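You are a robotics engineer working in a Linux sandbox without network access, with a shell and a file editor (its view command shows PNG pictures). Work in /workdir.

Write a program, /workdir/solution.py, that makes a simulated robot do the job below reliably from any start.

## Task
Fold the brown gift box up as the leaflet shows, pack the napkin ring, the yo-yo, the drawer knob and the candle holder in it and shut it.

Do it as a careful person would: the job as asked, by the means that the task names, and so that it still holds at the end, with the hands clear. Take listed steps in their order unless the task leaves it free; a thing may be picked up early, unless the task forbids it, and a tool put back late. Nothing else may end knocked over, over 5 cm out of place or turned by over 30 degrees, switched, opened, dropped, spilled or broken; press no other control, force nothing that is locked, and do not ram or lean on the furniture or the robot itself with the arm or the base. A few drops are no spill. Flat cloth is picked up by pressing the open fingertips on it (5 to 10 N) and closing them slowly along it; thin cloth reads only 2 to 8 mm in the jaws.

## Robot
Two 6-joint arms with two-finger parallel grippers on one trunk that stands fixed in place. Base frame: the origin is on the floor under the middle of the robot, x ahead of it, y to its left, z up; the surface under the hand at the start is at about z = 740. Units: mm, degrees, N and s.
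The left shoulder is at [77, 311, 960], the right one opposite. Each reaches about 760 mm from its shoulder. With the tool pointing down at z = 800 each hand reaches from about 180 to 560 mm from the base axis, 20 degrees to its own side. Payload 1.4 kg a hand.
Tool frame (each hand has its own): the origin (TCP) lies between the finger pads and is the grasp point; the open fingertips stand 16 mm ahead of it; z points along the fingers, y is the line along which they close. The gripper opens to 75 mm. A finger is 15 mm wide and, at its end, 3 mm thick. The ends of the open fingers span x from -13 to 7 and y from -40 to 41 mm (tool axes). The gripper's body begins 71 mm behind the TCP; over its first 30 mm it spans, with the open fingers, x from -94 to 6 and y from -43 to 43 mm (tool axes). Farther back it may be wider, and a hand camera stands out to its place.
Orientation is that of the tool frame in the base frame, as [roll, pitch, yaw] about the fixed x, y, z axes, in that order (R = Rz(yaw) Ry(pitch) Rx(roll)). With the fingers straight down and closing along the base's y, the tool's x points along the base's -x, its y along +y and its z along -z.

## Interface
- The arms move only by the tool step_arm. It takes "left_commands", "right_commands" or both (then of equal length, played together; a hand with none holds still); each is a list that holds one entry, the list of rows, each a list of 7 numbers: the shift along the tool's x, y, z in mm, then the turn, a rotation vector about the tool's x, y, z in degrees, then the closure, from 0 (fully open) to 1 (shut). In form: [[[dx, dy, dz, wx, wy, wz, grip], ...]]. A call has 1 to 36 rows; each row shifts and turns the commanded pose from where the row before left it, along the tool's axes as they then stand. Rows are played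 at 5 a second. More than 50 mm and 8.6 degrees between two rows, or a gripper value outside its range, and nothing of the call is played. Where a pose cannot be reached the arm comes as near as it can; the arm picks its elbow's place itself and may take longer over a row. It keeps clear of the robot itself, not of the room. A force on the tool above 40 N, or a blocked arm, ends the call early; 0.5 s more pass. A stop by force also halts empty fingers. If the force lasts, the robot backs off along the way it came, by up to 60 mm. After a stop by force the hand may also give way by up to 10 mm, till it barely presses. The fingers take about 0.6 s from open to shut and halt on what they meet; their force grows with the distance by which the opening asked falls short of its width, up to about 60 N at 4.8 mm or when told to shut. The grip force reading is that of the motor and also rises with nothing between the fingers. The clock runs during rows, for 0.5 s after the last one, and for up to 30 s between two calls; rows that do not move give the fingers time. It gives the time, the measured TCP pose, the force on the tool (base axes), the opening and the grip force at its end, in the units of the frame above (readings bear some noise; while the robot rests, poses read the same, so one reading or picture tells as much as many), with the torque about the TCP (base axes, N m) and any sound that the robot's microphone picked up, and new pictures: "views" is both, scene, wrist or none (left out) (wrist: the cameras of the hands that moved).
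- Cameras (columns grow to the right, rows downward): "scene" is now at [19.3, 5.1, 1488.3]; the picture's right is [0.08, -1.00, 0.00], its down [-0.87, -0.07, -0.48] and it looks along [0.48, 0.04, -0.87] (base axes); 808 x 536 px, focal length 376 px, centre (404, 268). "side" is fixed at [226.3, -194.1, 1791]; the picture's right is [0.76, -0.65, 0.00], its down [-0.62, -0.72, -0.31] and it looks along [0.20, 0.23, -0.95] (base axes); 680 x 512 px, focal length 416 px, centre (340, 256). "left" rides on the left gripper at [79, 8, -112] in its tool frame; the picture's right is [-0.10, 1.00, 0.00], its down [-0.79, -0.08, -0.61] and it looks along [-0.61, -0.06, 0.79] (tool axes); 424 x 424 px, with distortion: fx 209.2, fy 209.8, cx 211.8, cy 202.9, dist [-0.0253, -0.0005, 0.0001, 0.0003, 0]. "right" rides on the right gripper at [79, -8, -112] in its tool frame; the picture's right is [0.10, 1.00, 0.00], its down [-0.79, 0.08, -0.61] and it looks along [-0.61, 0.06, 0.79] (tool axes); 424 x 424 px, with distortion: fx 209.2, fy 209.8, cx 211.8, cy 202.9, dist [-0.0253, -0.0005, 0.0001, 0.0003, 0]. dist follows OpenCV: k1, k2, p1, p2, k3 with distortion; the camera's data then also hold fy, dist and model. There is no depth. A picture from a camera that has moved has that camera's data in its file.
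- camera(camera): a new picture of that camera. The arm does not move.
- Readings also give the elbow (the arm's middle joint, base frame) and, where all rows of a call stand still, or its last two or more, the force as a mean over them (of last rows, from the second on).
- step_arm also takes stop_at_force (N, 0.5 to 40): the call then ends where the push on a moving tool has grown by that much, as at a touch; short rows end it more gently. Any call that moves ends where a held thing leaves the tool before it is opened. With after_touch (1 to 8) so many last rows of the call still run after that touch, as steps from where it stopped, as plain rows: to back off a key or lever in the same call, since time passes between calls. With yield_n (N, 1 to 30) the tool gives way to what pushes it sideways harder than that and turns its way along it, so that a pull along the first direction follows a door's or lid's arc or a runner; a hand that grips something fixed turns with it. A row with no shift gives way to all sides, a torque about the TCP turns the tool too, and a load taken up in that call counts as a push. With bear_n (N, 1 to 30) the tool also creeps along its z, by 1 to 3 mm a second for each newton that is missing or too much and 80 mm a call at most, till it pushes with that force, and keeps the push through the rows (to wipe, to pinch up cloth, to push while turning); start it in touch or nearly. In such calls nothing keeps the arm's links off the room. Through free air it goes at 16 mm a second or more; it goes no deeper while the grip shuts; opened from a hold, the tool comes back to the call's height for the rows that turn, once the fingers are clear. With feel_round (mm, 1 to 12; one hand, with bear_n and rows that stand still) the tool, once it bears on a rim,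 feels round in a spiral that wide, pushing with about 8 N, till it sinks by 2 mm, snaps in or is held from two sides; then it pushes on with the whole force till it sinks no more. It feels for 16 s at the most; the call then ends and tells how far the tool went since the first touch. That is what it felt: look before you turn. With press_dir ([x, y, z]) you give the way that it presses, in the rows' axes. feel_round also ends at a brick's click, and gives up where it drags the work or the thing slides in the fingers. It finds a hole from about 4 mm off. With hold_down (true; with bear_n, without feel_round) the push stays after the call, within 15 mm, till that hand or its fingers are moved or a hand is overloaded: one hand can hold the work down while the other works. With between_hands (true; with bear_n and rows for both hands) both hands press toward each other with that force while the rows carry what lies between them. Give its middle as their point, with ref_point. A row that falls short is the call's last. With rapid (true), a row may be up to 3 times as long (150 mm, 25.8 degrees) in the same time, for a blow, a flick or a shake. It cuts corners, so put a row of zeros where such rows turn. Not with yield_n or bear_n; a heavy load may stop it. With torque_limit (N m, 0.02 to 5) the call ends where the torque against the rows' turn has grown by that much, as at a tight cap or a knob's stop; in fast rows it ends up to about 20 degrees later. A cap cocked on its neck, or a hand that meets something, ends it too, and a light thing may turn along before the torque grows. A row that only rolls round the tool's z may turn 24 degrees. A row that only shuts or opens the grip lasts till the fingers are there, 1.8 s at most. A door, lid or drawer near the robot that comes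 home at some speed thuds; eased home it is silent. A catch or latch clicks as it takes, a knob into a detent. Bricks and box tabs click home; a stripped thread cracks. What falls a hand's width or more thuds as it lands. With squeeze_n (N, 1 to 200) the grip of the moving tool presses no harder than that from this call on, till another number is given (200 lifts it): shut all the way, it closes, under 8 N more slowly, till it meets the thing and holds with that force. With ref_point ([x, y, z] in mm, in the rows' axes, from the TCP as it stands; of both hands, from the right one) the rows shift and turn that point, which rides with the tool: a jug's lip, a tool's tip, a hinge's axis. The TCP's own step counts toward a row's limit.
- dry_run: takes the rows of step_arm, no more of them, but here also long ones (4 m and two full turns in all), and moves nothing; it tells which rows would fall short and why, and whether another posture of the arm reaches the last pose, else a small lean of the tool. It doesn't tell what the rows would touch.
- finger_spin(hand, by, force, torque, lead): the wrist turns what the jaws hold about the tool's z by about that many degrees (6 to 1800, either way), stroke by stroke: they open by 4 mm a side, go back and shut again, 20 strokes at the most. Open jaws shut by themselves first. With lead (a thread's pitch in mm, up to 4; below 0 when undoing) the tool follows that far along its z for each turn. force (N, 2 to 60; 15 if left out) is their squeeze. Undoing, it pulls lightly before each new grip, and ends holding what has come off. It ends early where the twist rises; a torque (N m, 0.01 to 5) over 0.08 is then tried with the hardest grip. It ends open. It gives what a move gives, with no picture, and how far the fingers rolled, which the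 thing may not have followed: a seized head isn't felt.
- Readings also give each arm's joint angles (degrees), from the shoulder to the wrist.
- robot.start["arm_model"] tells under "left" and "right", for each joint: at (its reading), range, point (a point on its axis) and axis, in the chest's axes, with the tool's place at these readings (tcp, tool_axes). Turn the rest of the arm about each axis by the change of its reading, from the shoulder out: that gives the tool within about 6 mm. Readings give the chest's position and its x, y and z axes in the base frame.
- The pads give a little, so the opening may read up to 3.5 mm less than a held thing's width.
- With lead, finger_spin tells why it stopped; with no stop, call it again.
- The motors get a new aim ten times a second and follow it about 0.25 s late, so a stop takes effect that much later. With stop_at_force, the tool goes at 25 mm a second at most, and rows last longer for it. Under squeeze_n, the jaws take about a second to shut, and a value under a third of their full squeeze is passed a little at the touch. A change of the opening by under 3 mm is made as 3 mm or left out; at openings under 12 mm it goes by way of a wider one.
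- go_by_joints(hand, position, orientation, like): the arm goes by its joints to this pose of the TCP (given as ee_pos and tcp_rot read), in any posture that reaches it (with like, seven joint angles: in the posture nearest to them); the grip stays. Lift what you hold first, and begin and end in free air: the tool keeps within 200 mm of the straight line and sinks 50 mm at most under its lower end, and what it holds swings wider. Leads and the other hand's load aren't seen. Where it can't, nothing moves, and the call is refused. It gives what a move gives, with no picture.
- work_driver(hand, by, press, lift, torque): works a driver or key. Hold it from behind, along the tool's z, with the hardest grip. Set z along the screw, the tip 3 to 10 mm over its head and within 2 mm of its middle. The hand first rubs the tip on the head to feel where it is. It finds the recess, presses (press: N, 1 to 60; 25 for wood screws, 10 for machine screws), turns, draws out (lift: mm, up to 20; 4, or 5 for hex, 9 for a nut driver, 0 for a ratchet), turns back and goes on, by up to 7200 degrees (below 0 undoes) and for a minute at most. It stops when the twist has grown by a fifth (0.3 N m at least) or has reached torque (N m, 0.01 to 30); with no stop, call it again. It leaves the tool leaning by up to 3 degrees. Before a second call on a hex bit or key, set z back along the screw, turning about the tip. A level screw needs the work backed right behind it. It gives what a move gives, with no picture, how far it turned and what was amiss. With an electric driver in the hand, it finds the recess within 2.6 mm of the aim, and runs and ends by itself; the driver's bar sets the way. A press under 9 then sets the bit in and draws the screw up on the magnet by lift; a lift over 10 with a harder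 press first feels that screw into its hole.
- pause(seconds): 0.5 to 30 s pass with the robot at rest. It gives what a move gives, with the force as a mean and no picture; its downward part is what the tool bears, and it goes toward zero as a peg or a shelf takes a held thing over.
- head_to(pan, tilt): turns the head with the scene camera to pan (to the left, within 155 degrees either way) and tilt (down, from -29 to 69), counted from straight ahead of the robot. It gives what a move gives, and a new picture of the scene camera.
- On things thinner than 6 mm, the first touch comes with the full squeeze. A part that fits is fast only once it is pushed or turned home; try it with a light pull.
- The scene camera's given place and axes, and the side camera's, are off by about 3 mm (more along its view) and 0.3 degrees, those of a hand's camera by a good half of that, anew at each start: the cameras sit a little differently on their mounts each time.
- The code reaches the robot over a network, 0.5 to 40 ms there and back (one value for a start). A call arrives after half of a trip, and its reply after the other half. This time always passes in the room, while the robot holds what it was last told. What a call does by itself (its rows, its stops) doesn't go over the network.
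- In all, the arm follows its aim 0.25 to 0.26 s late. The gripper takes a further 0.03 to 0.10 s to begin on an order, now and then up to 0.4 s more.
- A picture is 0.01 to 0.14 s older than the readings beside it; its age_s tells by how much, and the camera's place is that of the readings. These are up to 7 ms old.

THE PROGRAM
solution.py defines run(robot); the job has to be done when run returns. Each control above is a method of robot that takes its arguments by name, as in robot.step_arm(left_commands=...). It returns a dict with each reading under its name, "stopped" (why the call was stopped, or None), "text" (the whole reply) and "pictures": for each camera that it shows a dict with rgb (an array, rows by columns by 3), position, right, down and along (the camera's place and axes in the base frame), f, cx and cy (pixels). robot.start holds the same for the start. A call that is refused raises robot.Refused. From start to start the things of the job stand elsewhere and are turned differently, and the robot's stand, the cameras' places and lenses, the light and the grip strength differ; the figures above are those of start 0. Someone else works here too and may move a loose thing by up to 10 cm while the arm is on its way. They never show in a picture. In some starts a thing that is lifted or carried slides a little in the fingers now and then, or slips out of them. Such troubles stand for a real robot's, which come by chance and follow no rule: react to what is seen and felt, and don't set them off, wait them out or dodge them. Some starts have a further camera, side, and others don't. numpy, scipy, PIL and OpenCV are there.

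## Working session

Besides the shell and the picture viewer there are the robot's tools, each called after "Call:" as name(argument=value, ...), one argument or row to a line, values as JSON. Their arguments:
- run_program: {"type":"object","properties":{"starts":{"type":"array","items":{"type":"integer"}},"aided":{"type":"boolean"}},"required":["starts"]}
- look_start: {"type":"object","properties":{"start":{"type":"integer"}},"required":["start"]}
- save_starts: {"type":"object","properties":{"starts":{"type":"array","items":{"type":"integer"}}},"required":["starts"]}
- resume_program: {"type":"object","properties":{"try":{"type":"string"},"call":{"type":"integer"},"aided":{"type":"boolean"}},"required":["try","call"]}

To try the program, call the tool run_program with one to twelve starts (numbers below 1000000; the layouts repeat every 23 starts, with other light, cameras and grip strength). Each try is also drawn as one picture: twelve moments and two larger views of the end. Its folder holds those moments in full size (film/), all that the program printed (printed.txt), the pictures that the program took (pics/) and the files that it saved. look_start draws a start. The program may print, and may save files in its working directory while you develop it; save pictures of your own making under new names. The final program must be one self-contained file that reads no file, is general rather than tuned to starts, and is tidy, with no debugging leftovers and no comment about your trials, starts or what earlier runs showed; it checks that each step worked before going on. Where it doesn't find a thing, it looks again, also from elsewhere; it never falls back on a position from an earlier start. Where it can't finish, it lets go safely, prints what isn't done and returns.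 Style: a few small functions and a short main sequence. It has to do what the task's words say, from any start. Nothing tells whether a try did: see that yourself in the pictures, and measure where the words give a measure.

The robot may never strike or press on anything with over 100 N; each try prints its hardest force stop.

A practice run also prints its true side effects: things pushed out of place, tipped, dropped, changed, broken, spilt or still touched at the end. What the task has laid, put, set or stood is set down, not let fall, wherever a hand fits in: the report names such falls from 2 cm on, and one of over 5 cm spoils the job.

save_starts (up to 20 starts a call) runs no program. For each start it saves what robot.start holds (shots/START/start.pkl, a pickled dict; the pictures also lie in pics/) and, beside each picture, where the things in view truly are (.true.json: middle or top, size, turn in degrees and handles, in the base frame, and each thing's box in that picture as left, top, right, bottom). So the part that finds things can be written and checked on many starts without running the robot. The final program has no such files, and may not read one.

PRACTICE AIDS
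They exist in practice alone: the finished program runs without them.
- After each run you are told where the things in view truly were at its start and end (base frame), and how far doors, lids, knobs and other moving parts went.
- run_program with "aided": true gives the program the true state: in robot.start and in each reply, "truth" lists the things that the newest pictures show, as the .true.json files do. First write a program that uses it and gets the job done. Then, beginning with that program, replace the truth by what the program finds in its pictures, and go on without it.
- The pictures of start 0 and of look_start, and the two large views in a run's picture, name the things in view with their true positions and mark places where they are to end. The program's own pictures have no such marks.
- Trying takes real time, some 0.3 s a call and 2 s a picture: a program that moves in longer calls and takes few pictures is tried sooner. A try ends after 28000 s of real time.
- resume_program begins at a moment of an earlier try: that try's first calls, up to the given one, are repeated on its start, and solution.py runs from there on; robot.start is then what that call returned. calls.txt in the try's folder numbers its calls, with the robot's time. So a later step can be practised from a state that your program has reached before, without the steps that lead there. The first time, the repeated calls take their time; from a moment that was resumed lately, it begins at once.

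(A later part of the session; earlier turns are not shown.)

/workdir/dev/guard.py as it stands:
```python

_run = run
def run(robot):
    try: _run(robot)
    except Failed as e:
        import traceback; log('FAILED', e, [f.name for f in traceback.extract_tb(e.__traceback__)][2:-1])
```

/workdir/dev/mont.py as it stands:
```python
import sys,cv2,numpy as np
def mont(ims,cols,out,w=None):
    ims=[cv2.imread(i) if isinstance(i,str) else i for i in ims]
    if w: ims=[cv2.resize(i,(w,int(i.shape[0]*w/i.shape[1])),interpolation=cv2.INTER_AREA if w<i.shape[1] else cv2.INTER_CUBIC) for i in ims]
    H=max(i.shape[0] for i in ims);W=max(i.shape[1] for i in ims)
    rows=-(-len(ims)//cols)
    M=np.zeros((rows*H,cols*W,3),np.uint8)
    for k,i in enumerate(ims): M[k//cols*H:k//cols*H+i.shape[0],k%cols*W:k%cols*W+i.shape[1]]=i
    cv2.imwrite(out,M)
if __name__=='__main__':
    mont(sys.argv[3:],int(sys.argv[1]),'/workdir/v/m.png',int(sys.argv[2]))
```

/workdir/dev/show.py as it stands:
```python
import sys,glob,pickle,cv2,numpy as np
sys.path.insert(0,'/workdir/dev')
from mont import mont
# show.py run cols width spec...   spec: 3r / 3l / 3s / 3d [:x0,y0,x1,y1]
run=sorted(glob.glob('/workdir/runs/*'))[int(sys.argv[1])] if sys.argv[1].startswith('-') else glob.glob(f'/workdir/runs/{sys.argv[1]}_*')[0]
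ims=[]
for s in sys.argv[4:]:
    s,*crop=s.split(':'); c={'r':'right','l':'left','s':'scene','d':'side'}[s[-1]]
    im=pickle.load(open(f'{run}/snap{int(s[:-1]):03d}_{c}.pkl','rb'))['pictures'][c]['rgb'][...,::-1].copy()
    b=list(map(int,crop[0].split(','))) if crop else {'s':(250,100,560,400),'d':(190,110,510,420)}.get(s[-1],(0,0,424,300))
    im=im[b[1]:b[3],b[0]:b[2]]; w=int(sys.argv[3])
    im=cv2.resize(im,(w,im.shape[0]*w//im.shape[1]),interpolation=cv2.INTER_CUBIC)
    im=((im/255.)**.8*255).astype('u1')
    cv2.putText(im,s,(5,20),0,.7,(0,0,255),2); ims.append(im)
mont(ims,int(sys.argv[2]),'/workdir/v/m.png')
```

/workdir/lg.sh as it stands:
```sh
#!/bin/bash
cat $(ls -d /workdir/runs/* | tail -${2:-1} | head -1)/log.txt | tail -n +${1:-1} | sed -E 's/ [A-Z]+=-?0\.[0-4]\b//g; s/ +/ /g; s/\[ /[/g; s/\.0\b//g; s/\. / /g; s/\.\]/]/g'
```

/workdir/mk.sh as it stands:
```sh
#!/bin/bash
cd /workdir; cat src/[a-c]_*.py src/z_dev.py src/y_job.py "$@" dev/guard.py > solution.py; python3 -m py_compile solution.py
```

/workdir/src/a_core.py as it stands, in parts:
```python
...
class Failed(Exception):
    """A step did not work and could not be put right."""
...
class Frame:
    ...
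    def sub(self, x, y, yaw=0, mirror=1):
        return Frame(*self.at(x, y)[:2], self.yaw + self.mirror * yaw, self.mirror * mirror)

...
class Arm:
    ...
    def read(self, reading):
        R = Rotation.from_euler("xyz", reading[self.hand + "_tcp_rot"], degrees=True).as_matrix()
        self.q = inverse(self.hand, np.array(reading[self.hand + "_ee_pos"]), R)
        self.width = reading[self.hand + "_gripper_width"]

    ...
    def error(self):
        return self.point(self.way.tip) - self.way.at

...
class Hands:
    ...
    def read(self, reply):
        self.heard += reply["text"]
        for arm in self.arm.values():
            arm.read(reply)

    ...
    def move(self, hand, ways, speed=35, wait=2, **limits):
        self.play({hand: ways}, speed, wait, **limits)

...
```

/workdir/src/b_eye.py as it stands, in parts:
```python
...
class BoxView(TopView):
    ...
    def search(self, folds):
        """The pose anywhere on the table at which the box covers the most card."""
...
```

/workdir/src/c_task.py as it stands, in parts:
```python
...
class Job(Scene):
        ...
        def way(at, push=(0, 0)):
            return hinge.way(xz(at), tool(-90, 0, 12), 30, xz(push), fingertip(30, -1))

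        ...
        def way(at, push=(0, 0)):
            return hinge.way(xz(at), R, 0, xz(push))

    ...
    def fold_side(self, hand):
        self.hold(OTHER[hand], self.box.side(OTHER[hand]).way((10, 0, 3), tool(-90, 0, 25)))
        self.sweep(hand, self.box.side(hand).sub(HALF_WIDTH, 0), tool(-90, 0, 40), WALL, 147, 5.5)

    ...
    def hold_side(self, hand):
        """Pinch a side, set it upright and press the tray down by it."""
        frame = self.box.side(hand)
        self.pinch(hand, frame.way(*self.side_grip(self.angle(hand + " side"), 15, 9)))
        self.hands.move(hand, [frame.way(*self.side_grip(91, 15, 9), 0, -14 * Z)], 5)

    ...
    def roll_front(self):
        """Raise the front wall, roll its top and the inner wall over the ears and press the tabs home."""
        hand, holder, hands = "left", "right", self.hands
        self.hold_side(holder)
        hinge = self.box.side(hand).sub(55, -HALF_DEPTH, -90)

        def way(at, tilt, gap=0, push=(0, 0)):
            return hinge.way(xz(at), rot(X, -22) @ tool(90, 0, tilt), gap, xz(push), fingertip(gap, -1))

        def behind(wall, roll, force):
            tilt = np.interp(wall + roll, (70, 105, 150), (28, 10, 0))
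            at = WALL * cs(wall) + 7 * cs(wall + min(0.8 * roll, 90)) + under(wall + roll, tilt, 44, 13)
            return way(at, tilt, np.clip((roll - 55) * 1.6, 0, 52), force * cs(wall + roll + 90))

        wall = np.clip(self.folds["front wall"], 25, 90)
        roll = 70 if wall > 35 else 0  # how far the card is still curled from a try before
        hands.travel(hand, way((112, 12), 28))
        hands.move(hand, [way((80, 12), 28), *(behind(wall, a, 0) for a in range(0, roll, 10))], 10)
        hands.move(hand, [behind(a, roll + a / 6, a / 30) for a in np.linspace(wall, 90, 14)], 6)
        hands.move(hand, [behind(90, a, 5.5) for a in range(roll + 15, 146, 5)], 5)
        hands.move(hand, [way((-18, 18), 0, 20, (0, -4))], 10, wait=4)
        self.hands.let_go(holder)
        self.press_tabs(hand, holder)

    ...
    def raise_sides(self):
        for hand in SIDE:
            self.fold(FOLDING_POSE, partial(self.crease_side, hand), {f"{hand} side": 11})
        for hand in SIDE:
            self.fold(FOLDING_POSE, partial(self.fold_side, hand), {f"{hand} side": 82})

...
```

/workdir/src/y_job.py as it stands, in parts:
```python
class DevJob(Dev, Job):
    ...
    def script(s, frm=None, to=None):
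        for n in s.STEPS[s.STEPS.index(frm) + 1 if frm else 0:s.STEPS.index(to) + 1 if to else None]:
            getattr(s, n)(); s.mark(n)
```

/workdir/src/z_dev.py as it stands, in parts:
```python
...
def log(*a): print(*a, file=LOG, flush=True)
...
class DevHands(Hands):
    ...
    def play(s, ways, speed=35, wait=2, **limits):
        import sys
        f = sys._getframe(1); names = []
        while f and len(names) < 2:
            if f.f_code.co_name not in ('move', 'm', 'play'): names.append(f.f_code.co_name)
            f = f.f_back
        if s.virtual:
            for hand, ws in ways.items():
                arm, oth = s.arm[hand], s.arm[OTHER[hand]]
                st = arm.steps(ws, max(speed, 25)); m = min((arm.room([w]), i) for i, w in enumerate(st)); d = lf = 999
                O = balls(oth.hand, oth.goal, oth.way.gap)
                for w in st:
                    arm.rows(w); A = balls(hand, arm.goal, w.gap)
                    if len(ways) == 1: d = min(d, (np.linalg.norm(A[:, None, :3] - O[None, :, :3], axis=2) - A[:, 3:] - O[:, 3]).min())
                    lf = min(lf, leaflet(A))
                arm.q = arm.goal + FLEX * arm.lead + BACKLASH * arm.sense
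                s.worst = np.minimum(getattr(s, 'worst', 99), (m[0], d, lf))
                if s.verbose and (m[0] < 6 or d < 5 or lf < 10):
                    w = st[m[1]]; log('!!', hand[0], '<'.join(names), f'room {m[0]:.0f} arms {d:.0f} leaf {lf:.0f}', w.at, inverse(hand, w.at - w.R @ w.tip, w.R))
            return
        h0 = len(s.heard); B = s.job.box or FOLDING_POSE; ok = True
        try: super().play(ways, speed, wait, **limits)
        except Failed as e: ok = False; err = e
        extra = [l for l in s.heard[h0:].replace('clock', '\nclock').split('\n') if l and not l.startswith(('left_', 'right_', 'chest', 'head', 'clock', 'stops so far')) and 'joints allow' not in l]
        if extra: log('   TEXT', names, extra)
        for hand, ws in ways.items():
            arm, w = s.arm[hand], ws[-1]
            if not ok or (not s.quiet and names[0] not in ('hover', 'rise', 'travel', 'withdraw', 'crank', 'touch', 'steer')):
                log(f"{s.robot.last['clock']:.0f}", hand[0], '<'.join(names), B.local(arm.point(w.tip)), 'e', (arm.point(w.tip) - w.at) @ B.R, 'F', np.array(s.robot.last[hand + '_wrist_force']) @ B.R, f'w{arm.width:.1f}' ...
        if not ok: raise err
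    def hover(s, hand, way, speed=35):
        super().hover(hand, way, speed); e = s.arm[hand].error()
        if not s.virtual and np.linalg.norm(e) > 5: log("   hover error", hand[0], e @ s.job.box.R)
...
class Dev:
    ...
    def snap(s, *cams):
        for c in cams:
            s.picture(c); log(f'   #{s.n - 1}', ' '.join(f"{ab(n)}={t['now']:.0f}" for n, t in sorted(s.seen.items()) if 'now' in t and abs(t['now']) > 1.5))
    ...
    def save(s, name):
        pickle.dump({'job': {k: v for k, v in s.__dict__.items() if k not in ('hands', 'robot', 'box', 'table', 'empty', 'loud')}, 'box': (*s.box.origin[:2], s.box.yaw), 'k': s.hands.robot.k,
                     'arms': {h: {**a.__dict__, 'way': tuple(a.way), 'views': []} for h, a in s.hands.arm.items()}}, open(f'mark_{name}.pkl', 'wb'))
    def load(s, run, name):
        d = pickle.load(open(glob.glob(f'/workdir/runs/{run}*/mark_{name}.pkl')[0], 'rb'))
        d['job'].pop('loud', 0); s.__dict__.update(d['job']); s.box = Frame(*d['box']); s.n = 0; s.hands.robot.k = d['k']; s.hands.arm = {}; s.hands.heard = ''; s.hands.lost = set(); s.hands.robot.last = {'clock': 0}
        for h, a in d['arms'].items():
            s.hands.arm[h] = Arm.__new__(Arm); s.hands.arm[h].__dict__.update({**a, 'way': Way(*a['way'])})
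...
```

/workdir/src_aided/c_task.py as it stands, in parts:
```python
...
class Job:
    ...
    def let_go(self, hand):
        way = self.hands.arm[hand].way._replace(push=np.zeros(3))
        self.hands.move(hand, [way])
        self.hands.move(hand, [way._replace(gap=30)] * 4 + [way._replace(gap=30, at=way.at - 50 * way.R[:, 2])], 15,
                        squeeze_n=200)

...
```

Call:
run_program(
  starts=[3,4,5,6],
  aided=true,
)

```text
start 3: the program ran to its end; ended at 1046 s after 543 calls; force stops 0; side effects: none; picture: runs/082_start3/film.png
truly, at the start (base frame, mm): brown gift box middle [391.0, -45.0, 741.0], turned -92.0 degrees; napkin ring middle [543.0, 216.0, 754.0], turned -150.0 degrees; brown gift box inside top [393.0, -45.0, 743.0], turned -92.0 degrees; yo-yo middle [321.0, 174.0, 754.0], turned -76.0 degrees; drawer knob middle [587.0, -268.0, 753.0], turned -73.0 degrees; candle holder middle [376.0, -261.0, 753.0], turned 103.0 degrees; brown gift box left front ear middle [308.0, 71.0, 741.0], turned to -0.0 degrees (shut 90.0, open 0.0); brown gift box right front ear middle [301.0, -157.0, 741.0], turned to -0.0 degrees (shut 90.0, open 0.0); brown gift box inner wall middle [256.0, -42.0, 741.0], turned to -0.0 degrees (shut 90.0, open 0.0); brown gift box left side middle [394.0, 69.0, 741.0], turned to 0.0 degrees (shut 90.0, open 0.0); brown gift box wall top middle [281.0, -42.0, 741.0], turned to -0.0 degrees (shut 90.0, open 0.0); brown gift box right side middle [388.0, -159.0, 741.0], turned to 0.0 degrees (shut 90.0, open 0.0); brown gift box front wall middle [307.0, -43.0, 741.0], turned to -0.0 degrees (shut 90.0, open 0.0); brown gift box right back ear middle [472.0, -161.0, 741.0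], turned to 0.0 degrees (shut 90.0, open 0.0); brown gift box left back ear middle [478.0, 66.0, 741.0], turned to 0.0 degrees (shut 90.0, open 0.0); brown gift box back wall middle [476.0, -48.0, 741.0], turned to -0.0 degrees (shut 90.0, open 0.0)
truly, at the end (base frame, mm): brown gift box middle [314.0, -63.0, 741.0], turned -89.0 degrees; napkin ring middle [434.0, 280.0, 754.0], turned -142.0 degrees; brown gift box inside top [316.0, -63.0, 743.0], turned -89.0 degrees; yo-yo middle [352.0, 281.0, 754.0], turned -77.0 degrees; drawer knob middle [429.0, -443.0, 753.0], turned -99.0 degrees; candle holder middle [345.0, -442.0, 753.0], turned 102.0 degrees; brown gift box right side middle [316.0, -155.0, 764.0], turned to 89.0 degrees (shut 90.0, open 0.0); brown gift box right front ear middle [257.0, -128.0, 764.0], turned to 89.6 degrees (shut 90.0, open 0.0); brown gift box right back ear middle [375.0, -128.0, 764.0], turned to 88.0 degrees (shut 90.0, open 0.0); brown gift box right lid wing middle [477.0, -154.0, 776.0], turned to 61.9 degrees (shut 90.0, open 0.0); brown gift box wall top middle [255.0, -64.0, 787.0], turned to 81.3 degrees (shut 90.0, open 0.0); brown gift box inner wall middle [259.0, -64.0, 765.0], turned to 97.7 degrees (shut 90.0, open 0.0); brown gift box front wall middle [252.0, -64.0, 764.0], turned to 89.4 degrees (shut 90.0, open 0.0); box leaflet middle [703.0, 301.0, 873.0], turned -86.0 degrees; brown gift box back wall middle [398.0, -61.0, 746.0], turned to 10.9 degrees (shut 90.0, open 0.0); brown gift box left side middle [312.0, 29.0, 764.0], turned to 88.7 degrees (shut 90.0, open 0.0)
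truly, parts that move: brown gift box left front ear turns from 90 (shut) to 0 (open) degrees: -0 at the start, -16.4 to 164.4 on the way, 89.6 at the end; brown gift box right front ear turns from 90 (shut) to 0 (open) degrees: -0 at the start, -5.3 to 156.2 on the way, 89.6 at the end; brown gift box inner wall turns from 90 (shut) to 0 (open) degrees: -0 at the start, -0.6 to 119.3 on the way, 97.7 at the end; brown gift box left side turns from 90 (shut) to 0 (open) degrees: 0 at the start, -0.1 to 142.1 on the way, 88.7 at the end; brown gift box wall top turns from 90 (shut) to 0 (open) degrees: -0 at the start, -0.9 to 97.6 on the way, 81.3 at the end; brown gift box right side turns from 90 (shut) to 0 (open) degrees: 0 at the start, -0.1 to 137.3 on the way, 89 at the end; brown gift box front wall turns from 90 (shut) to 0 (open) degrees: -0 at the start, -0 to 90.6 on the way, 89.4 at the end; brown gift box right back ear turns from 90 (shut) to 0 (open) degrees: 0 at the start, -5.3 to 171.2 on the way, 88 at the end
Trouble: a thing is no longer where it was

start 4: the program ran to its end; ended at 980 s after 503 calls; force stops 0; side effects: none; picture: runs/082_start4/film.png
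truly, at the start (base frame, mm): brown gift box middle [392.0, -94.0, 741.0], turned -83.0 degrees; napkin ring middle [282.0, 159.0, 754.0], turned 81.0 degrees; brown gift box inside top [394.0, -94.0, 743.0], turned -83.0 degrees; yo-yo middle [441.0, 161.0, 754.0], turned 50.0 degrees; drawer knob middle [285.0, -317.0, 753.0], turned 143.0 degrees; candle holder middle [534.0, -308.0, 753.0], turned -82.0 degrees; brown gift box right front ear middle [320.0, -218.0, 741.0], turned to -0.0 degrees (shut 90.0, open 0.0); brown gift box right side middle [407.0, -207.0, 741.0], turned to 0.0 degrees (shut 90.0, open 0.0); brown gift box right back ear middle [489.0, -196.0, 741.0], turned to 0.0 degrees (shut 90.0, open 0.0); brown gift box front wall middle [308.0, -104.0, 741.0], turned to -0.0 degrees (shut 90.0, open 0.0); brown gift box wall top middle [283.0, -108.0, 741.0], turned to -0.0 degrees (shut 90.0, open 0.0); brown gift box inner wall middle [258.0, -111.0, 741.0], turned to 0.0 degrees (shut 90.0, open 0.0); brown gift box left front ear middle [292.0, 8.0, 741.0], turned to -0.0 degrees (shut 90.0, open 0.0); brown gift box back wall middle [476.0, -83.0, 741.0], turned to -0.0 degrees (shut 90.0, open 0.0); brown gift box left side middle [378.0, 19.0, 741.0], turned to 0.0 degrees (shut 90.0, open 0.0); brown gift box right lid wing middle [570.0, -176.0, 741.0], turned to 0.0 degrees (shut 90.0, open 0.0)
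truly, at the end (base frame, mm): brown gift box middle [463.0, -123.0, 741.0], turned -103.0 degrees; napkin ring middle [423.0, 281.0, 754.0], turned 81.0 degrees; brown gift box inside top [464.0, -124.0, 743.0], turned -103.0 degrees; yo-yo middle [350.0, 279.0, 754.0], turned 50.0 degrees; drawer knob middle [424.0, -447.0, 753.0], turned 145.0 degrees; candle holder middle [347.0, -445.0, 753.0], turned -81.0 degrees; brown gift box right side middle [440.0, -218.0, 763.0], turned to 74.2 degrees (shut 90.0, open 0.0); brown gift box right front ear middle [387.0, -178.0, 771.0], turned to 83.9 degrees (shut 90.0, open 0.0); brown gift box right back ear middle [504.0, -208.0, 770.0], turned to 85.5 degrees (shut 90.0, open 0.0); brown gift box inner wall middle [395.0, -107.0, 793.0], turned to 69.3 degrees (shut 90.0, open 0.0); brown gift box wall top middle [375.0, -103.0, 781.0], turned to 33.2 degrees (shut 90.0, open 0.0); brown gift box front wall middle [389.0, -106.0, 759.0], turned to 52.2 degrees (shut 90.0, open 0.0); brown gift box right lid wing middle [599.0, -262.0, 756.0], turned to 0.9 degrees (shut 90.0, open 0.0); box leaflet middle [679.0, 343.0, 873.0], turned -76.0 degrees; brown gift box back wall middle [544.0, -143.0, 745.0], turned to 8.2 degrees (shut 90.0, open 0.0); brown gift box left front ear middle [419.0, -43.0, 770.0], turned to 84.9 degrees (shut 90.0, open 0.0)
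truly, parts that move: brown gift box right front ear turns from 90 (shut) to 0 (open) degrees: -0 at the start, -4 to 164 on the way, 83.9 at the end; brown gift box right side turns from 90 (shut) to 0 (open) degrees: 0 at the start, -0.1 to 136.7 on the way, 74.2 at the end; brown gift box right back ear turns from 90 (shut) to 0 (open) degrees: 0 at the start, -4 to 167.7 on the way, 85.5 at the end; brown gift box front wall turns from 90 (shut) to 0 (open) degrees: -0 at the start, -0 to 90.8 on the way, 52.2 at the end; brown gift box wall top turns from 90 (shut) to 0 (open) degrees: -0 at the start, -2.2 to 98.4 on the way, 33.2 at the end; brown gift box inner wall turns from 90 (shut) to 0 (open) degrees: 0 at the start, 0 to 122.1 on the way, 69.3 at the end; brown gift box left front ear turns from 90 (shut) to 0 (open) degrees: -0 at the start, -9.9 to 162.9 on the way, 84.9 at the end; brown gift box back wall turns from 90 (shut) to 0 (open) degrees: -0 at the start, -0.3 to 28.6 on the way, 8.2 at the end

start 5: the program ran to its end; ended at 938 s after 475 calls; force stops 0; side effects: none; picture: runs/082_start5/film.png
truly, at the start (base frame, mm): brown gift box middle [337.0, 38.0, 741.0], turned -73.0 degrees; napkin ring middle [250.0, 224.0, 754.0], turned 79.0 degrees; brown gift box inside top [338.0, 39.0, 743.0], turned -73.0 degrees; yo-yo middle [374.0, 356.0, 754.0], turned -119.0 degrees; drawer knob middle [444.0, -117.0, 753.0], turned -161.0 degrees; candle holder middle [281.0, -197.0, 753.0], turned -131.0 degrees; brown gift box left side middle [303.0, 147.0, 741.0], turned to 0.0 degrees (shut 90.0, open 0.0); brown gift box left back ear middle [383.0, 172.0, 741.0], turned to 0.0 degrees (shut 90.0,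 open 0.0); brown gift box right front ear middle [288.0, -96.0, 741.0], turned to -0.0 degrees (shut 90.0, open 0.0); brown gift box front wall middle [256.0, 13.0, 741.0], turned to -0.0 degrees (shut 90.0, open 0.0); brown gift box wall top middle [232.0, 5.0, 741.0], turned to -0.0 degrees (shut 90.0, open 0.0); brown gift box inner wall middle [207.0, -2.0, 741.0], turned to 0.0 degrees (shut 90.0, open 0.0); brown gift box right side middle [371.0, -71.0, 741.0], turned to 0.0 degrees (shut 90.0, open 0.0); brown gift box left front ear middle [220.0, 121.0, 741.0], turned to -0.0 degrees (shut 90.0, open 0.0); brown gift box left lid wing middle [465.0, 186.0, 741.0], turned to 0.0 degrees (shut 90.0, open 0.0); brown gift box back wall middle [417.0, 63.0, 741.0], turned to -0.0 degrees (shut 90.0, open 0.0)
truly, at the end (base frame, mm): brown gift box middle [489.0, -131.0, 741.0], turned -103.0 degrees; napkin ring middle [425.0, 286.0, 754.0], turned 78.0 degrees; brown gift box inside top [490.0, -131.0, 743.0], turned -103.0 degrees; yo-yo middle [374.0, 356.0, 754.0], turned -119.0 degrees; drawer knob middle [344.0, -444.0, 753.0], turned -162.0 degrees; candle holder middle [424.0, -445.0, 753.0], turned -130.0 degrees; brown gift box right side middle [467.0, -226.0, 763.0], turned to 74.7 degrees (shut 90.0, open 0.0); brown gift box right front ear middle [414.0, -186.0, 771.0], turned to 85.0 degrees (shut 90.0, open 0.0); brown gift box right back ear middle [531.0, -215.0, 770.0], turned to 87.4 degrees (shut 90.0, open 0.0); brown gift box inner wall middle [412.0, -114.0, 804.0], turned to 2.3 degrees (shut 90.0, open 0.0); brown gift box wall top middle [403.0, -111.0, 780.0], turned to 57.9 degrees (shut 90.0, open 0.0); brown gift box front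 wall middle [415.0, -114.0, 759.0], turned to 52.2 degrees (shut 90.0, open 0.0); brown gift box right lid wing middle [626.0, -268.0, 763.0], turned to 0.9 degrees (shut 90.0, open 0.0); box leaflet middle [710.0, 379.0, 873.0], turned -72.0 degrees; brown gift box back wall middle [570.0, -149.0, 746.0], turned to 12.0 degrees (shut 90.0, open 0.0); brown gift box left front ear middle [445.0, -49.0, 771.0], turned to 86.3 degrees (shut 90.0, open 0.0)
truly, parts that move: brown gift box left side turns from 90 (shut) to 0 (open) degrees: 0 at the start, -0.1 to 136.5 on the way, 74 at the end; brown gift box left back ear turns from 90 (shut) to 0 (open) degrees: 0 at the start, -3.8 to 169.3 on the way, 81.9 at the end; brown gift box right front ear turns from 90 (shut) to 0 (open) degrees: -0 at the start, -5.8 to 159.6 on the way, 85 at the end; brown gift box front wall turns from 90 (shut) to 0 (open) degrees: -0 at the start, -0 to 90.8 on the way, 52.2 at the end; brown gift box wall top turns from 90 (shut) to 0 (open) degrees: -0 at the start, -0 to 98.5 on the way, 57.9 at the end; brown gift box inner wall turns from 90 (shut) to 0 (open) degrees: 0 at the start, 0 to 13.6 on the way, 2.3 at the end; brown gift box right side turns from 90 (shut) to 0 (open) degrees: 0 at the start, -0.1 to 137.6 on the way, 74.7 at the end; brown gift box left front ear turns from 90 (shut) to 0 (open) degrees: -0 at the start, -3.8 to 161.8 on the way, 86.3 at the end

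start 6: the program ran to its end; ended at 1171 s after 630 calls; force stops 0; side effects: none; picture: runs/082_start6/film.png
truly, at the start (base frame, mm): brown gift box middle [452.0, -10.0, 741.0], turned -70.0 degrees; napkin ring middle [436.0, 200.0, 754.0], turned -112.0 degrees; brown gift box inside top [454.0, -10.0, 743.0], turned -70.0 degrees; yo-yo middle [306.0, 176.0, 754.0], turned -39.0 degrees; drawer knob middle [434.0, -240.0, 753.0], turned 69.0 degrees; candle holder middle [449.0, -374.0, 753.0], turned -159.0 degrees; brown gift box left front ear middle [332.0, 67.0, 741.0], turned to -0.0 degrees (shut 90.0, open 0.0); brown gift box inner wall middle [325.0, -57.0, 741.0], turned to 0.0 degrees (shut 90.0, open 0.0); brown gift box wall top middle [349.0, -48.0, 741.0], turned to -0.0 degrees (shut 90.0, open 0.0); brown gift box left side middle [413.0, 97.0, 741.0], turned to 0.0 degrees (shut 90.0, open 0.0); brown gift box right front ear middle [410.0, -147.0, 741.0], turned to -0.0 degrees (shut 90.0, open 0.0); brown gift box front wall middle [373.0, -39.0, 741.0], turned to -0.0 degrees (shut 90.0, open 0.0); brown gift box left back ear middle [492.0, 125.0, 741.0], turned to 0.0 degrees (shut 90.0, open 0.0); brown gift box right side middle [491.0, -118.0, 741.0], turned to 0.0 degrees (shut 90.0, open 0.0); brown gift box back wall middle [531.0, 19.0, 741.0], turned to -0.0 degrees (shut 90.0, open 0.0); brown gift box left lid wing middle [573.0, 144.0, 741.0], turned to 0.0 degrees (shut 90.0, open 0.0)
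truly, at the end (base frame, mm): brown gift box middle [357.0, -2.0, 741.0], turned -180.0 degrees; napkin ring middle [345.0, 17.0, 757.0], turned -168.0 degrees; brown gift box inside top [357.0, -4.0, 743.0], turned -180.0 degrees; yo-yo middle [312.0, -26.0, 757.0], turned 9.0 degrees; drawer knob middle [394.0, 15.0, 756.0], turned 11.0 degrees; candle holder middle [380.0, -36.0, 756.0], turned 145.0 degrees; brown gift box lid flap middle [358.0, -120.0, 892.0], turned to 56.9 degrees (shut 90.0, open 0.0); brown gift box lid middle [358.0, -115.0, 824.0], turned to 34.3 degrees (shut 90.0, open 0.0); brown gift box right lid wing middle [271.0, -101.0, 831.0], turned to 89.3 degrees (shut 90.0, open 0.0); brown gift box left lid wing middle [445.0, -99.0, 831.0], turned to 90.6 degrees (shut 90.0, open 0.0); brown gift box back wall middle [358.0, -81.0, 756.0], turned to 38.8 degrees (shut 90.0, open 0.0); brown gift box wall top middle [356.0, 57.0, 787.0], turned to 84.4 degrees (shut 90.0, open 0.0); brown gift box front wall middle [356.0, 60.0, 764.0], turned to 89.4 degrees (shut 90.0, open 0.0); brown gift box right back ear middle [291.0, -61.0, 764.0], turned to 88.6 degrees (shut 90.0, open 0.0); brown gift box right front ear middle [293.0, 56.0, 765.0], turned to 89.6 degrees (shut 90.0, open 0.0); brown gift box inner wall middle [357.0, 53.0, 765.0], turned to 94.6 degrees (shut 90.0, open 0.0)
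truly, parts that move: brown gift box left front ear turns from 90 (shut) to 0 (open) degrees: -0 at the start, -8 to 165.3 on the way, 89.6 at the end; brown gift box inner wall turns from 90 (shut) to 0 (open) degrees: 0 at the start, -0.4 to 110.5 on the way, 94.6 at the end; brown gift box wall top turns from 90 (shut) to 0 (open) degrees: -0 at the start, -0.6 to 84.4 on the way, 84.4 at the end; brown gift box left side turns from 90 (shut) to 0 (open) degrees: 0 at the start, -0.1 to 138.4 on the way, 88.9 at the end; brown gift box right front ear turns from 90 (shut) to 0 (open) degrees: -0 at the start, -3.7 to 160.6 on the way, 89.6 at the end; brown gift box front wall turns from 90 (shut) to 0 (open) degrees: -0 at the start, -0 to 90.6 on the way, 89.4 at the end; brown gift box left back ear turns from 90 (shut) to 0 (open) degrees: 0 at the start, -8 to 165.6 on the way, 87.3 at the end; brown gift box right side turns from 90 (shut) to 0 (open) degrees: 0 at the start, -0.1 to 136.3 on the way, 88.9 at the end
```

```bash
cd /workdir; cat > sm.py <<'EOF'
#!/usr/bin/env python3
# compact summary of the logs of a run: one line per attempt
import sys, glob, re
run = sys.argv[1] if len(sys.argv) > 1 else sorted(glob.glob('/workdir/runs/*'))[-1].split('/')[-1][:3]
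for d in sorted(glob.glob(f'/workdir/runs/{run}*')):
    out = []
    for l in open(d + '/log.txt'):
        l = re.sub(r'\s+', ' ', l).strip().replace('[ ', '[').replace('. ', ' ').replace('.]', ']')
        m = re.match(r'(\d+)s c(\d+) (.*)', l)
        if m: out.append(f"| c{m[2]} " + m[3].replace('crease_', 'cr_').replace('fold_', '').replace(' left', ' L').replace(' right', ' R').replace('napkin ', '').replace('drawer ', '').replace(' holder', '')); continue
        if l.startswith('#'):
            e = re.search(r'\((.*?)\)', l); big = e and max(abs(float(x)) * k for x, k in zip(e[1].split(), (1, 1, 2.5))) > 3.5
            rest = re.sub(r'^#\d+ \[.*?\] (\(.*?\)|bias)|\[[A-Z ]*\]$', '', l).strip()
            out.append((l.split()[0] + ' ' if rest or big else '') + (e[0] if big else '') + rest); continue
        if l.startswith(('MARK', 'hover error')) or 'click' in l and 'stopped' not in l: 
            if 'click' in l: out.append('click')
            if l.startswith('hover error') and max(map(abs, map(float, re.findall(r'-?\d+', l)))) > 8: out.append(l)
            continue
        if l.startswith('calib'):
            if min(map(int, re.findall(r'\d+', l)[:4])) < 70: out.append(l[:34])
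            continue
        if l.startswith('picked'): out.append(' '.join(l.split()[-3:]).replace('tilt 0 ', '')); continue
        out.append(l)
    print(d.split('/')[-1], re.sub(' +', ' ', ' '.join(out)), '\n')
EOF
chmod +x sm.py; ./sm.py
```

```text
082_start3 #0 (-4.1 -0.5 0.1)(-4.1 -0.5 0.1) | c24 park knob tilt 10 w34 | c44 park candle TROUBLE a thing is no longer where it was | c52 park candle w33 | c74 park ring tilt 10 w43 | c93 park yo-yo w49 | c115 slide | c154 cr_side L #32 LS=12 | c170 cr_side R #33 RS=12/11 | c186 side L #34 LS=82 | c217 side R #35 RS=73/74 | c244 ears L #36 LS=70 LBE=82 LFE=90 | c262 ears R #37 RS=63/62 RBE=87/89 RFE=85/83 | c281 cr_end 1 #38 BW=18/19 | c294 carry | c306 cr_end -1 #40 FW=18/19 | c319 roll_front #41 FW=53/52 WT=2/57 IW=98/41 | c357 roll_front TEXT ['steer', 'steer'] ['stopped in row 2 (left hand): the held thing left the tool; the commanded pose is now the measured one'] click #42 FW=81/89 WT=40/82 IW=36/98 | c395 carry | c406 wing L #44 LW=50 | c434 wing L #45 LW=91 | c463 wing R #46 RW=56/57 | c491 wing R #47 RW=61/60 | c517 wing R #48 RW=63/62 FAILED the right wing would not fold ['script', 'fold_lid'] 

082_start4 #0 (0.6 2.3 0.4) | c24 park knob w34 | c44 park candle w33 | c66 park ring w42 | c88 park yo-yo w50 | c110 slide | c149 cr_side L #30 LS=17 | c165 cr_side R #31 RS=14/11 | c181 side L #32 LS=79 | c208 side R #33 RS=75/74 | c236 ears L #34 LS=66 LBE=85 LFE=91 | c255 ears R #35 RS=61/59 RBE=86/88 RFE=90/88 | c274 cr_end 1 #36 BW=19/19 | c287 carry | c299 cr_end -1 #38 FW=22/23 | c312 roll_front TEXT ['roll_front', 'act'] ['stopped in row 4 (left hand): the held thing left the tool; the commanded pose is now the measured one'] #39 FW=52/52 WT=103/58 IW=-3/35 | c357 roll_front #40 FW=52/52 WT=101/38 IW=-2/65 |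 c396 carry #41 WT=102/38 IW=-2/65 | c408 roll_front #42 FW=55/52 WT=81/28 IW=123/71 | c450 carry #43 WT=80/28 IW=120/71 | c462 roll_front TEXT ['press_tabs', 'roll_front'] ['stopped in row 4 (left hand): the held thing left the tool; the commanded pose is now the measured one'] #44 FW=53/52 WT=9/33 IW=92/69 FAILED the inner wall's tabs would not lock ['script'] 

082_start5 #0 (-5.9 3.0 0.3)(-5.9 3.0 0.3) | c24 park candle w32 | c46 park knob w34 | c68 park ring w43 | c90 slide | c129 cr_side L #28 LS=14 | c145 cr_side R #29 RS=15/12 | c161 side L #30 LS=74 | c187 side R #31 RS=75/74 | c215 ears L #32 LS=62 LBE=84 LFE=90 | c234 ears R #33 RS=63/61 RBE=87/88 RFE=88/85 | c253 cr_end 1 #34 BW=19/18 | c266 carry | c278 cr_end -1 #36 FW=22/22 | c291 roll_front #37 FW=52/52 WT=102/54 IW=-7/2 | c333 roll_front #38 (-4.8 0.1 0.3)FW=64/52 WT=96/54 IW=49/2 | c372 carry #39 WT=98/54 IW=49/2 | c384 roll_front #40 (-4.7 1.1 -0.2)FW=71/52 WT=82/54 IW=-3/2 | c423 carry #41 (-6.3 2.1 -0.2)FW=67/52 WT=84/54 | c434 roll_front #42 FW=55/52 WT=-14/58 IW=106/2 FAILED the inner wall's tabs would not lock ['script'] 

082_start6 #0 (-6.8 -1.4 0.2)(-6.8 -1.4 0.2) | c24 park candle w33 | c45 park knob w34 | c67 park yo-yo w50 | c89 park ring w42 | c111 slide | c150 cr_side L #30 LS=11 | c166 cr_side R #31 RS=12/11 | c182 side L #32 LS=77 | c210 side R #33 RS=76/75 | c237 ears L #34 LS=66 LBE=86 LFE=91/88 | c256 ears R #35 RS=63/61 RBE=89/90 RFE=87/86 | c275 cr_end 1 #36 BW=17/18 | c288 carry | c300 cr_end -1 #38 FW=22/23 | c313 roll_front click #39 FW=114/89 WT=70/84 IW=139/95 | c352 carry | c364 wing L #41 LW=92/93 | c392 wing R #42 RW=93/91 | c420 carry | c433 lid_flap #44 F=57/54 | c454 pack ring w42 | c473 pack yo-yo w50 | c492 pack knob w34 | c513 pack candle w33 | c533 shut #53 BW=32/38 LID=40/32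 | c584 shut #54 BW=34/39 LID=42/34 F=68/57 FAILED the back wall and lid would not fold ['script', 'shut_lid'] 
```

```bash
cd /workdir && ls runs/082_start*/pics/000_side.png; python3 - <<'EOF'
s=open('src/z_dev.py').read()
s=s.replace("        if not ok: raise err\n","""        if not ok: raise err
        if not s.quiet and names[0] in getattr(s.job, 'film', {}): s.job.snap(*s.job.film[names[0]])\n""")
s=s.replace("'empty', 'loud')","'empty', 'loud', 'film')")
open('src/z_dev.py','w').write(s)
EOF
cat > dev/f2.py <<'EOF'
def run(robot):
    j = DevJob(robot); H = j.hands; j.load('082_start5', 'c291'); H.quiet = False
    j.film = {'roll_front': ('left',), 'press_tabs': ('left',)}
    j.roll_front()
EOF
./mk.sh dev/f2.py
```

```text
runs/082_start3/pics/000_side.png
runs/082_start4/pics/000_side.png
runs/082_start5/pics/000_side.png
runs/082_start6/pics/000_side.png
```

Call:
resume_program(
  try="082_start5",
  call=291,
  aided=true,
)

```text
start 5: the program ran to its end; ended at 610 s after 17 calls; force stops 1, the hardest at 40 N; side effects: gift box inner is still touched; gift box right side is still touched; picture: runs/083_start5/film.png
truly, at the start (base frame, mm): brown gift box middle [337.0, 38.0, 741.0], turned -73.0 degrees; napkin ring middle [250.0, 224.0, 754.0], turned 79.0 degrees; brown gift box inside top [338.0, 39.0, 743.0], turned -73.0 degrees; yo-yo middle [374.0, 356.0, 754.0], turned -119.0 degrees; drawer knob middle [444.0, -117.0, 753.0], turned -161.0 degrees; candle holder middle [281.0, -197.0, 753.0], turned -131.0 degrees; brown gift box left side middle [303.0, 147.0, 741.0], turned to 0.0 degrees (shut 90.0, open 0.0); brown gift box left back ear middle [383.0, 172.0, 741.0], turned to 0.0 degrees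 (shut 90.0, open 0.0); brown gift box right front ear middle [288.0, -96.0, 741.0], turned to -0.0 degrees (shut 90.0, open 0.0); brown gift box front wall middle [256.0, 13.0, 741.0], turned to -0.0 degrees (shut 90.0, open 0.0); brown gift box wall top middle [232.0, 5.0, 741.0], turned to -0.0 degrees (shut 90.0, open 0.0); brown gift box inner wall middle [207.0, -2.0, 741.0], turned to 0.0 degrees (shut 90.0, open 0.0); brown gift box right side middle [371.0, -71.0, 741.0], turned to 0.0 degrees (shut 90.0, open 0.0); brown gift box left front ear middle [220.0, 121.0, 741.0], turned to -0.0 degrees (shut 90.0, open 0.0); brown gift box left lid wing middle [465.0, 186.0, 741.0], turned to 0.0 degrees (shut 90.0, open 0.0); brown gift box back wall middle [417.0, 63.0, 741.0], turned to -0.0 degrees (shut 90.0, open 0.0)
truly, at the end (base frame, mm): brown gift box middle [463.0, -119.0, 741.0], turned -104.0 degrees; napkin ring middle [425.0, 286.0, 754.0], turned 78.0 degrees; brown gift box inside top [465.0, -120.0, 743.0], turned -104.0 degrees; yo-yo middle [374.0, 356.0, 754.0], turned -119.0 degrees; drawer knob middle [344.0, -444.0, 753.0], turned -162.0 degrees; candle holder middle [424.0, -445.0, 753.0], turned -130.0 degrees; brown gift box right side middle [441.0, -207.0, 764.0], turned to 91.7 degrees (shut 90.0, open 0.0); brown gift box left front ear middle [431.0, -45.0, 764.0], turned to 109.4 degrees (shut 90.0, open 0.0); brown gift box right back ear middle [505.0, -197.0, 763.0], turned to 87.6 degrees (shut 90.0, open 0.0); brown gift box wall top middle [407.0, -105.0, 787.0], turned to 84.8 degrees (shut 90.0, open 0.0); brown gift box inner wall middle [432.0, -111.0, 784.0], turned to 13.0 degrees (shut 90.0, open 0.0); brown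 gift box front wall middle [403.0, -105.0, 764.0], turned to 90.6 degrees (shut 90.0, open 0.0); brown gift box right front ear middle [392.0, -166.0, 763.0], turned to 90.4 degrees (shut 90.0, open 0.0); brown gift box left side middle [485.0, -31.0, 764.0], turned to 90.8 degrees (shut 90.0, open 0.0); brown gift box back wall middle [545.0, -139.0, 745.0], turned to 8.3 degrees (shut 90.0, open 0.0); brown gift box left back ear middle [541.0, -70.0, 763.0], turned to 77.7 degrees (shut 90.0, open 0.0)
truly, parts that move: brown gift box left side turns from 90 (shut) to 0 (open) degrees: 0 at the start, -0.1 to 136.5 on the way, 90.8 at the end; brown gift box left back ear turns from 90 (shut) to 0 (open) degrees: 0 at the start, -3.8 to 169.3 on the way, 77.7 at the end; brown gift box right front ear turns from 90 (shut) to 0 (open) degrees: -0 at the start, -5.8 to 159.6 on the way, 90.4 at the end; brown gift box front wall turns from 90 (shut) to 0 (open) degrees: -0 at the start, -0 to 90.6 on the way, 90.6 at the end; brown gift box wall top turns from 90 (shut) to 0 (open) degrees: -0 at the start, -0.2 to 85.4 on the way, 84.8 at the end; brown gift box inner wall turns from 90 (shut) to 0 (open) degrees: 0 at the start, 0 to 13.2 on the way, 13 at the end; brown gift box right side turns from 90 (shut) to 0 (open) degrees: 0 at the start, -0.1 to 137.6 on the way, 91.7 at the end; brown gift box left front ear turns from 90 (shut) to 0 (open) degrees: -0 at the start, -3.8 to 161.8 on the way, 109.4 at the end
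```

```bash
cd /workdir && ./lg.sh; python3 dev/show.py -1 3 420 0l 1l 2l 3l 4l 5l
```

```text
584 r pinch<hold_side [97 15 18] e [-0 -0 2] F [0 -3 0] w2.1 
587 r hold_side<roll_front [88 18 22] e [-3 3 5] F [2 -4 16] w2.1 
596 l roll_front<run [-51 -148 8] e [4 -7 -4] F [-1 -4 2] w0 
 #0 BW=18 FW=16 LFE=85 LS=73 RBE=88 RFE=85 RS=91
603 l roll_front<run [-53 -51 85] e [2 5 1] F [-2 -5 -1] w0 
 #1 BW=18 FW=90 IW=6 LBE=78 LFE=90 LS=73 RBE=88 RFE=90 RS=92 WT=6
609 l roll_front<run [-56 -14 40] e [-1 20 17] F [-2 7 7] w51.8 
 #2 BW=8 FW=89 IW=13 LBE=78 LFE=112 LS=91 RBE=88 RFE=90 RS=92 WT=85
 TEXT ['roll_front', 'run'] ['stopped in row 2 (left hand): the force on the tool passed its limit at 40 N (the readings are from after the stop); the commanded pose is now the measured one']
610 l roll_front<run [-49 -37 43] e [6 6 25] F [-2 -3 4] w25.2 STOP
FAILED an arm was stopped ['roll_front', 'move', 'play', 'play']Traceback (most recent call last):
  File "/workdir/dev/show.py", line 9, in <module>
    im=pickle.load(open(f'{run}/snap{int(s[:-1]):03d}_{c}.pkl','rb'))['pictures'][c]['rgb'][...,::-1].copy()
                   ~~~~^^^^^^^^^^^^^^^^^^^^^^^^^^^^^^^^^^^^^^^^^^^^^
FileNotFoundError: [Errno 2] No such file or directory: '/workdir/runs/083_start5/snap003_left.pkl'
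```

View /workdir/v/m.png

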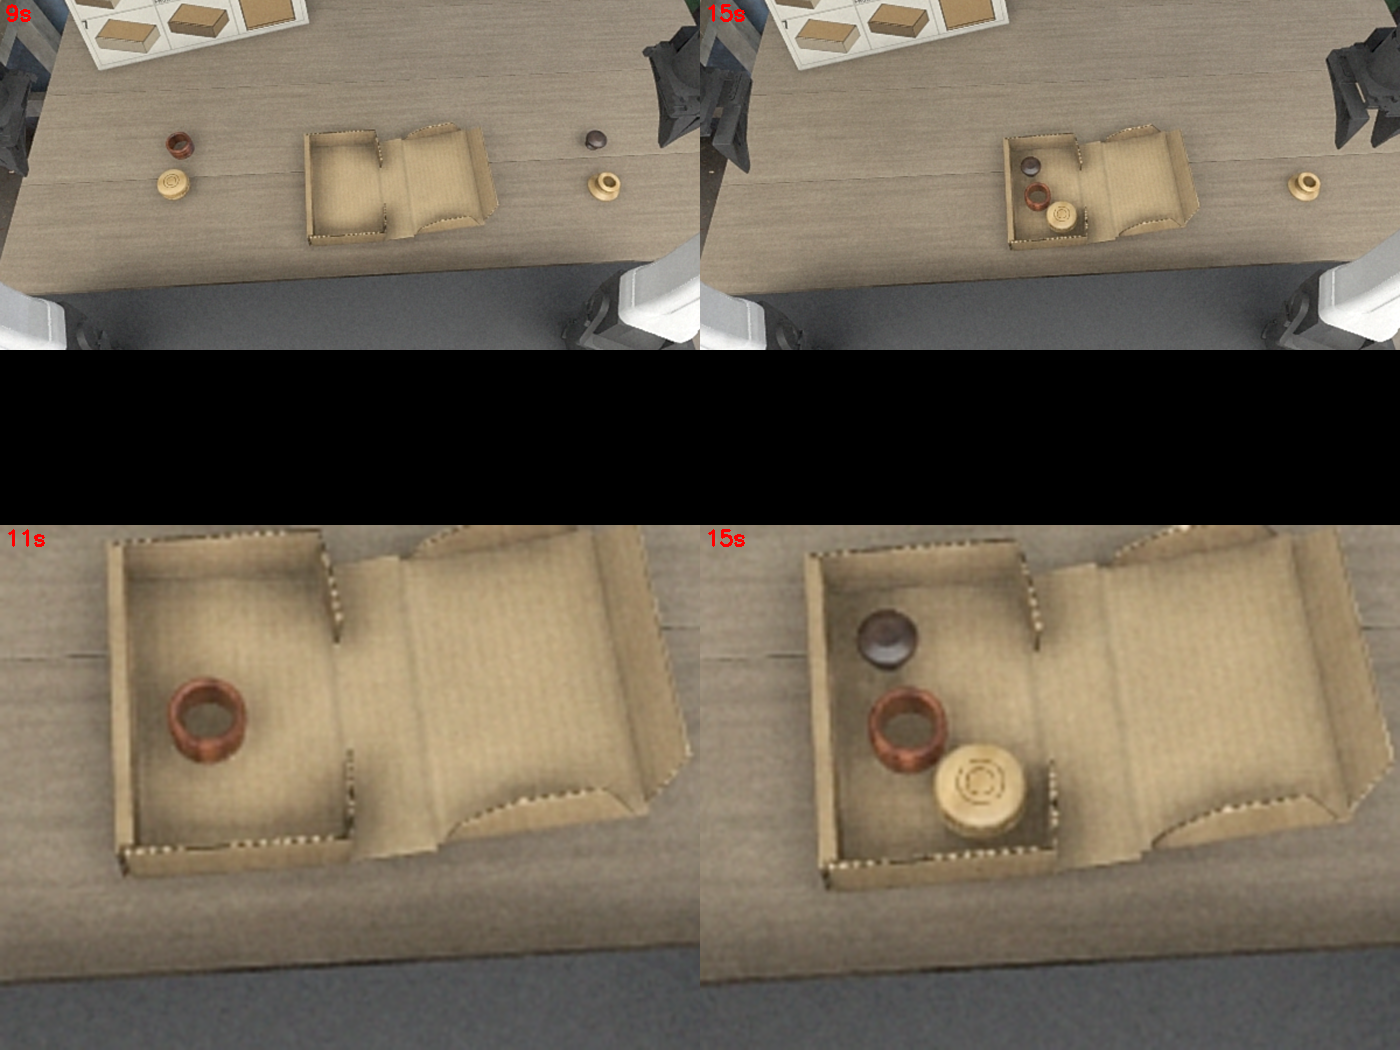

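```bash
cd /workdir && python3 - <<'EOF'
s=open('src/c_task.py').read()
s=s.replace("WALL, 147, 5.5)","WALL, 160, 5.5)")
s=s.replace('''{f"{hand} side": 82})''','''{f"{hand} side": 86})''')
s=s.replace('''        self.hold_side(holder)
        hinge =''','''        self.hold_side(holder)
        self.hold_side(hand)
        hands.let_go(hand)
        hinge =''')
s=s.replace('''        hands.move(hand, [way((-18, 18), 0, 20''','''        if np.linalg.norm(hands.arm[hand].error()) > 18:
            raise Failed("the inner wall is caught on an ear")
        hands.move(hand, [way((-18, 18), 0, 20''')
open('src/c_task.py','w').write(s)
EOF
cat > dev/f1.py <<'EOF'
def run(robot):
    j = DevJob(robot); j.loud = ('roll_front', 'fold_wing'); j.film = {'roll_front': ('left',), 'press_tabs': ('left',)}; j.script(None, 'fold_lid')
EOF
./mk.sh dev/f1.py
```

```text
(no output)
```

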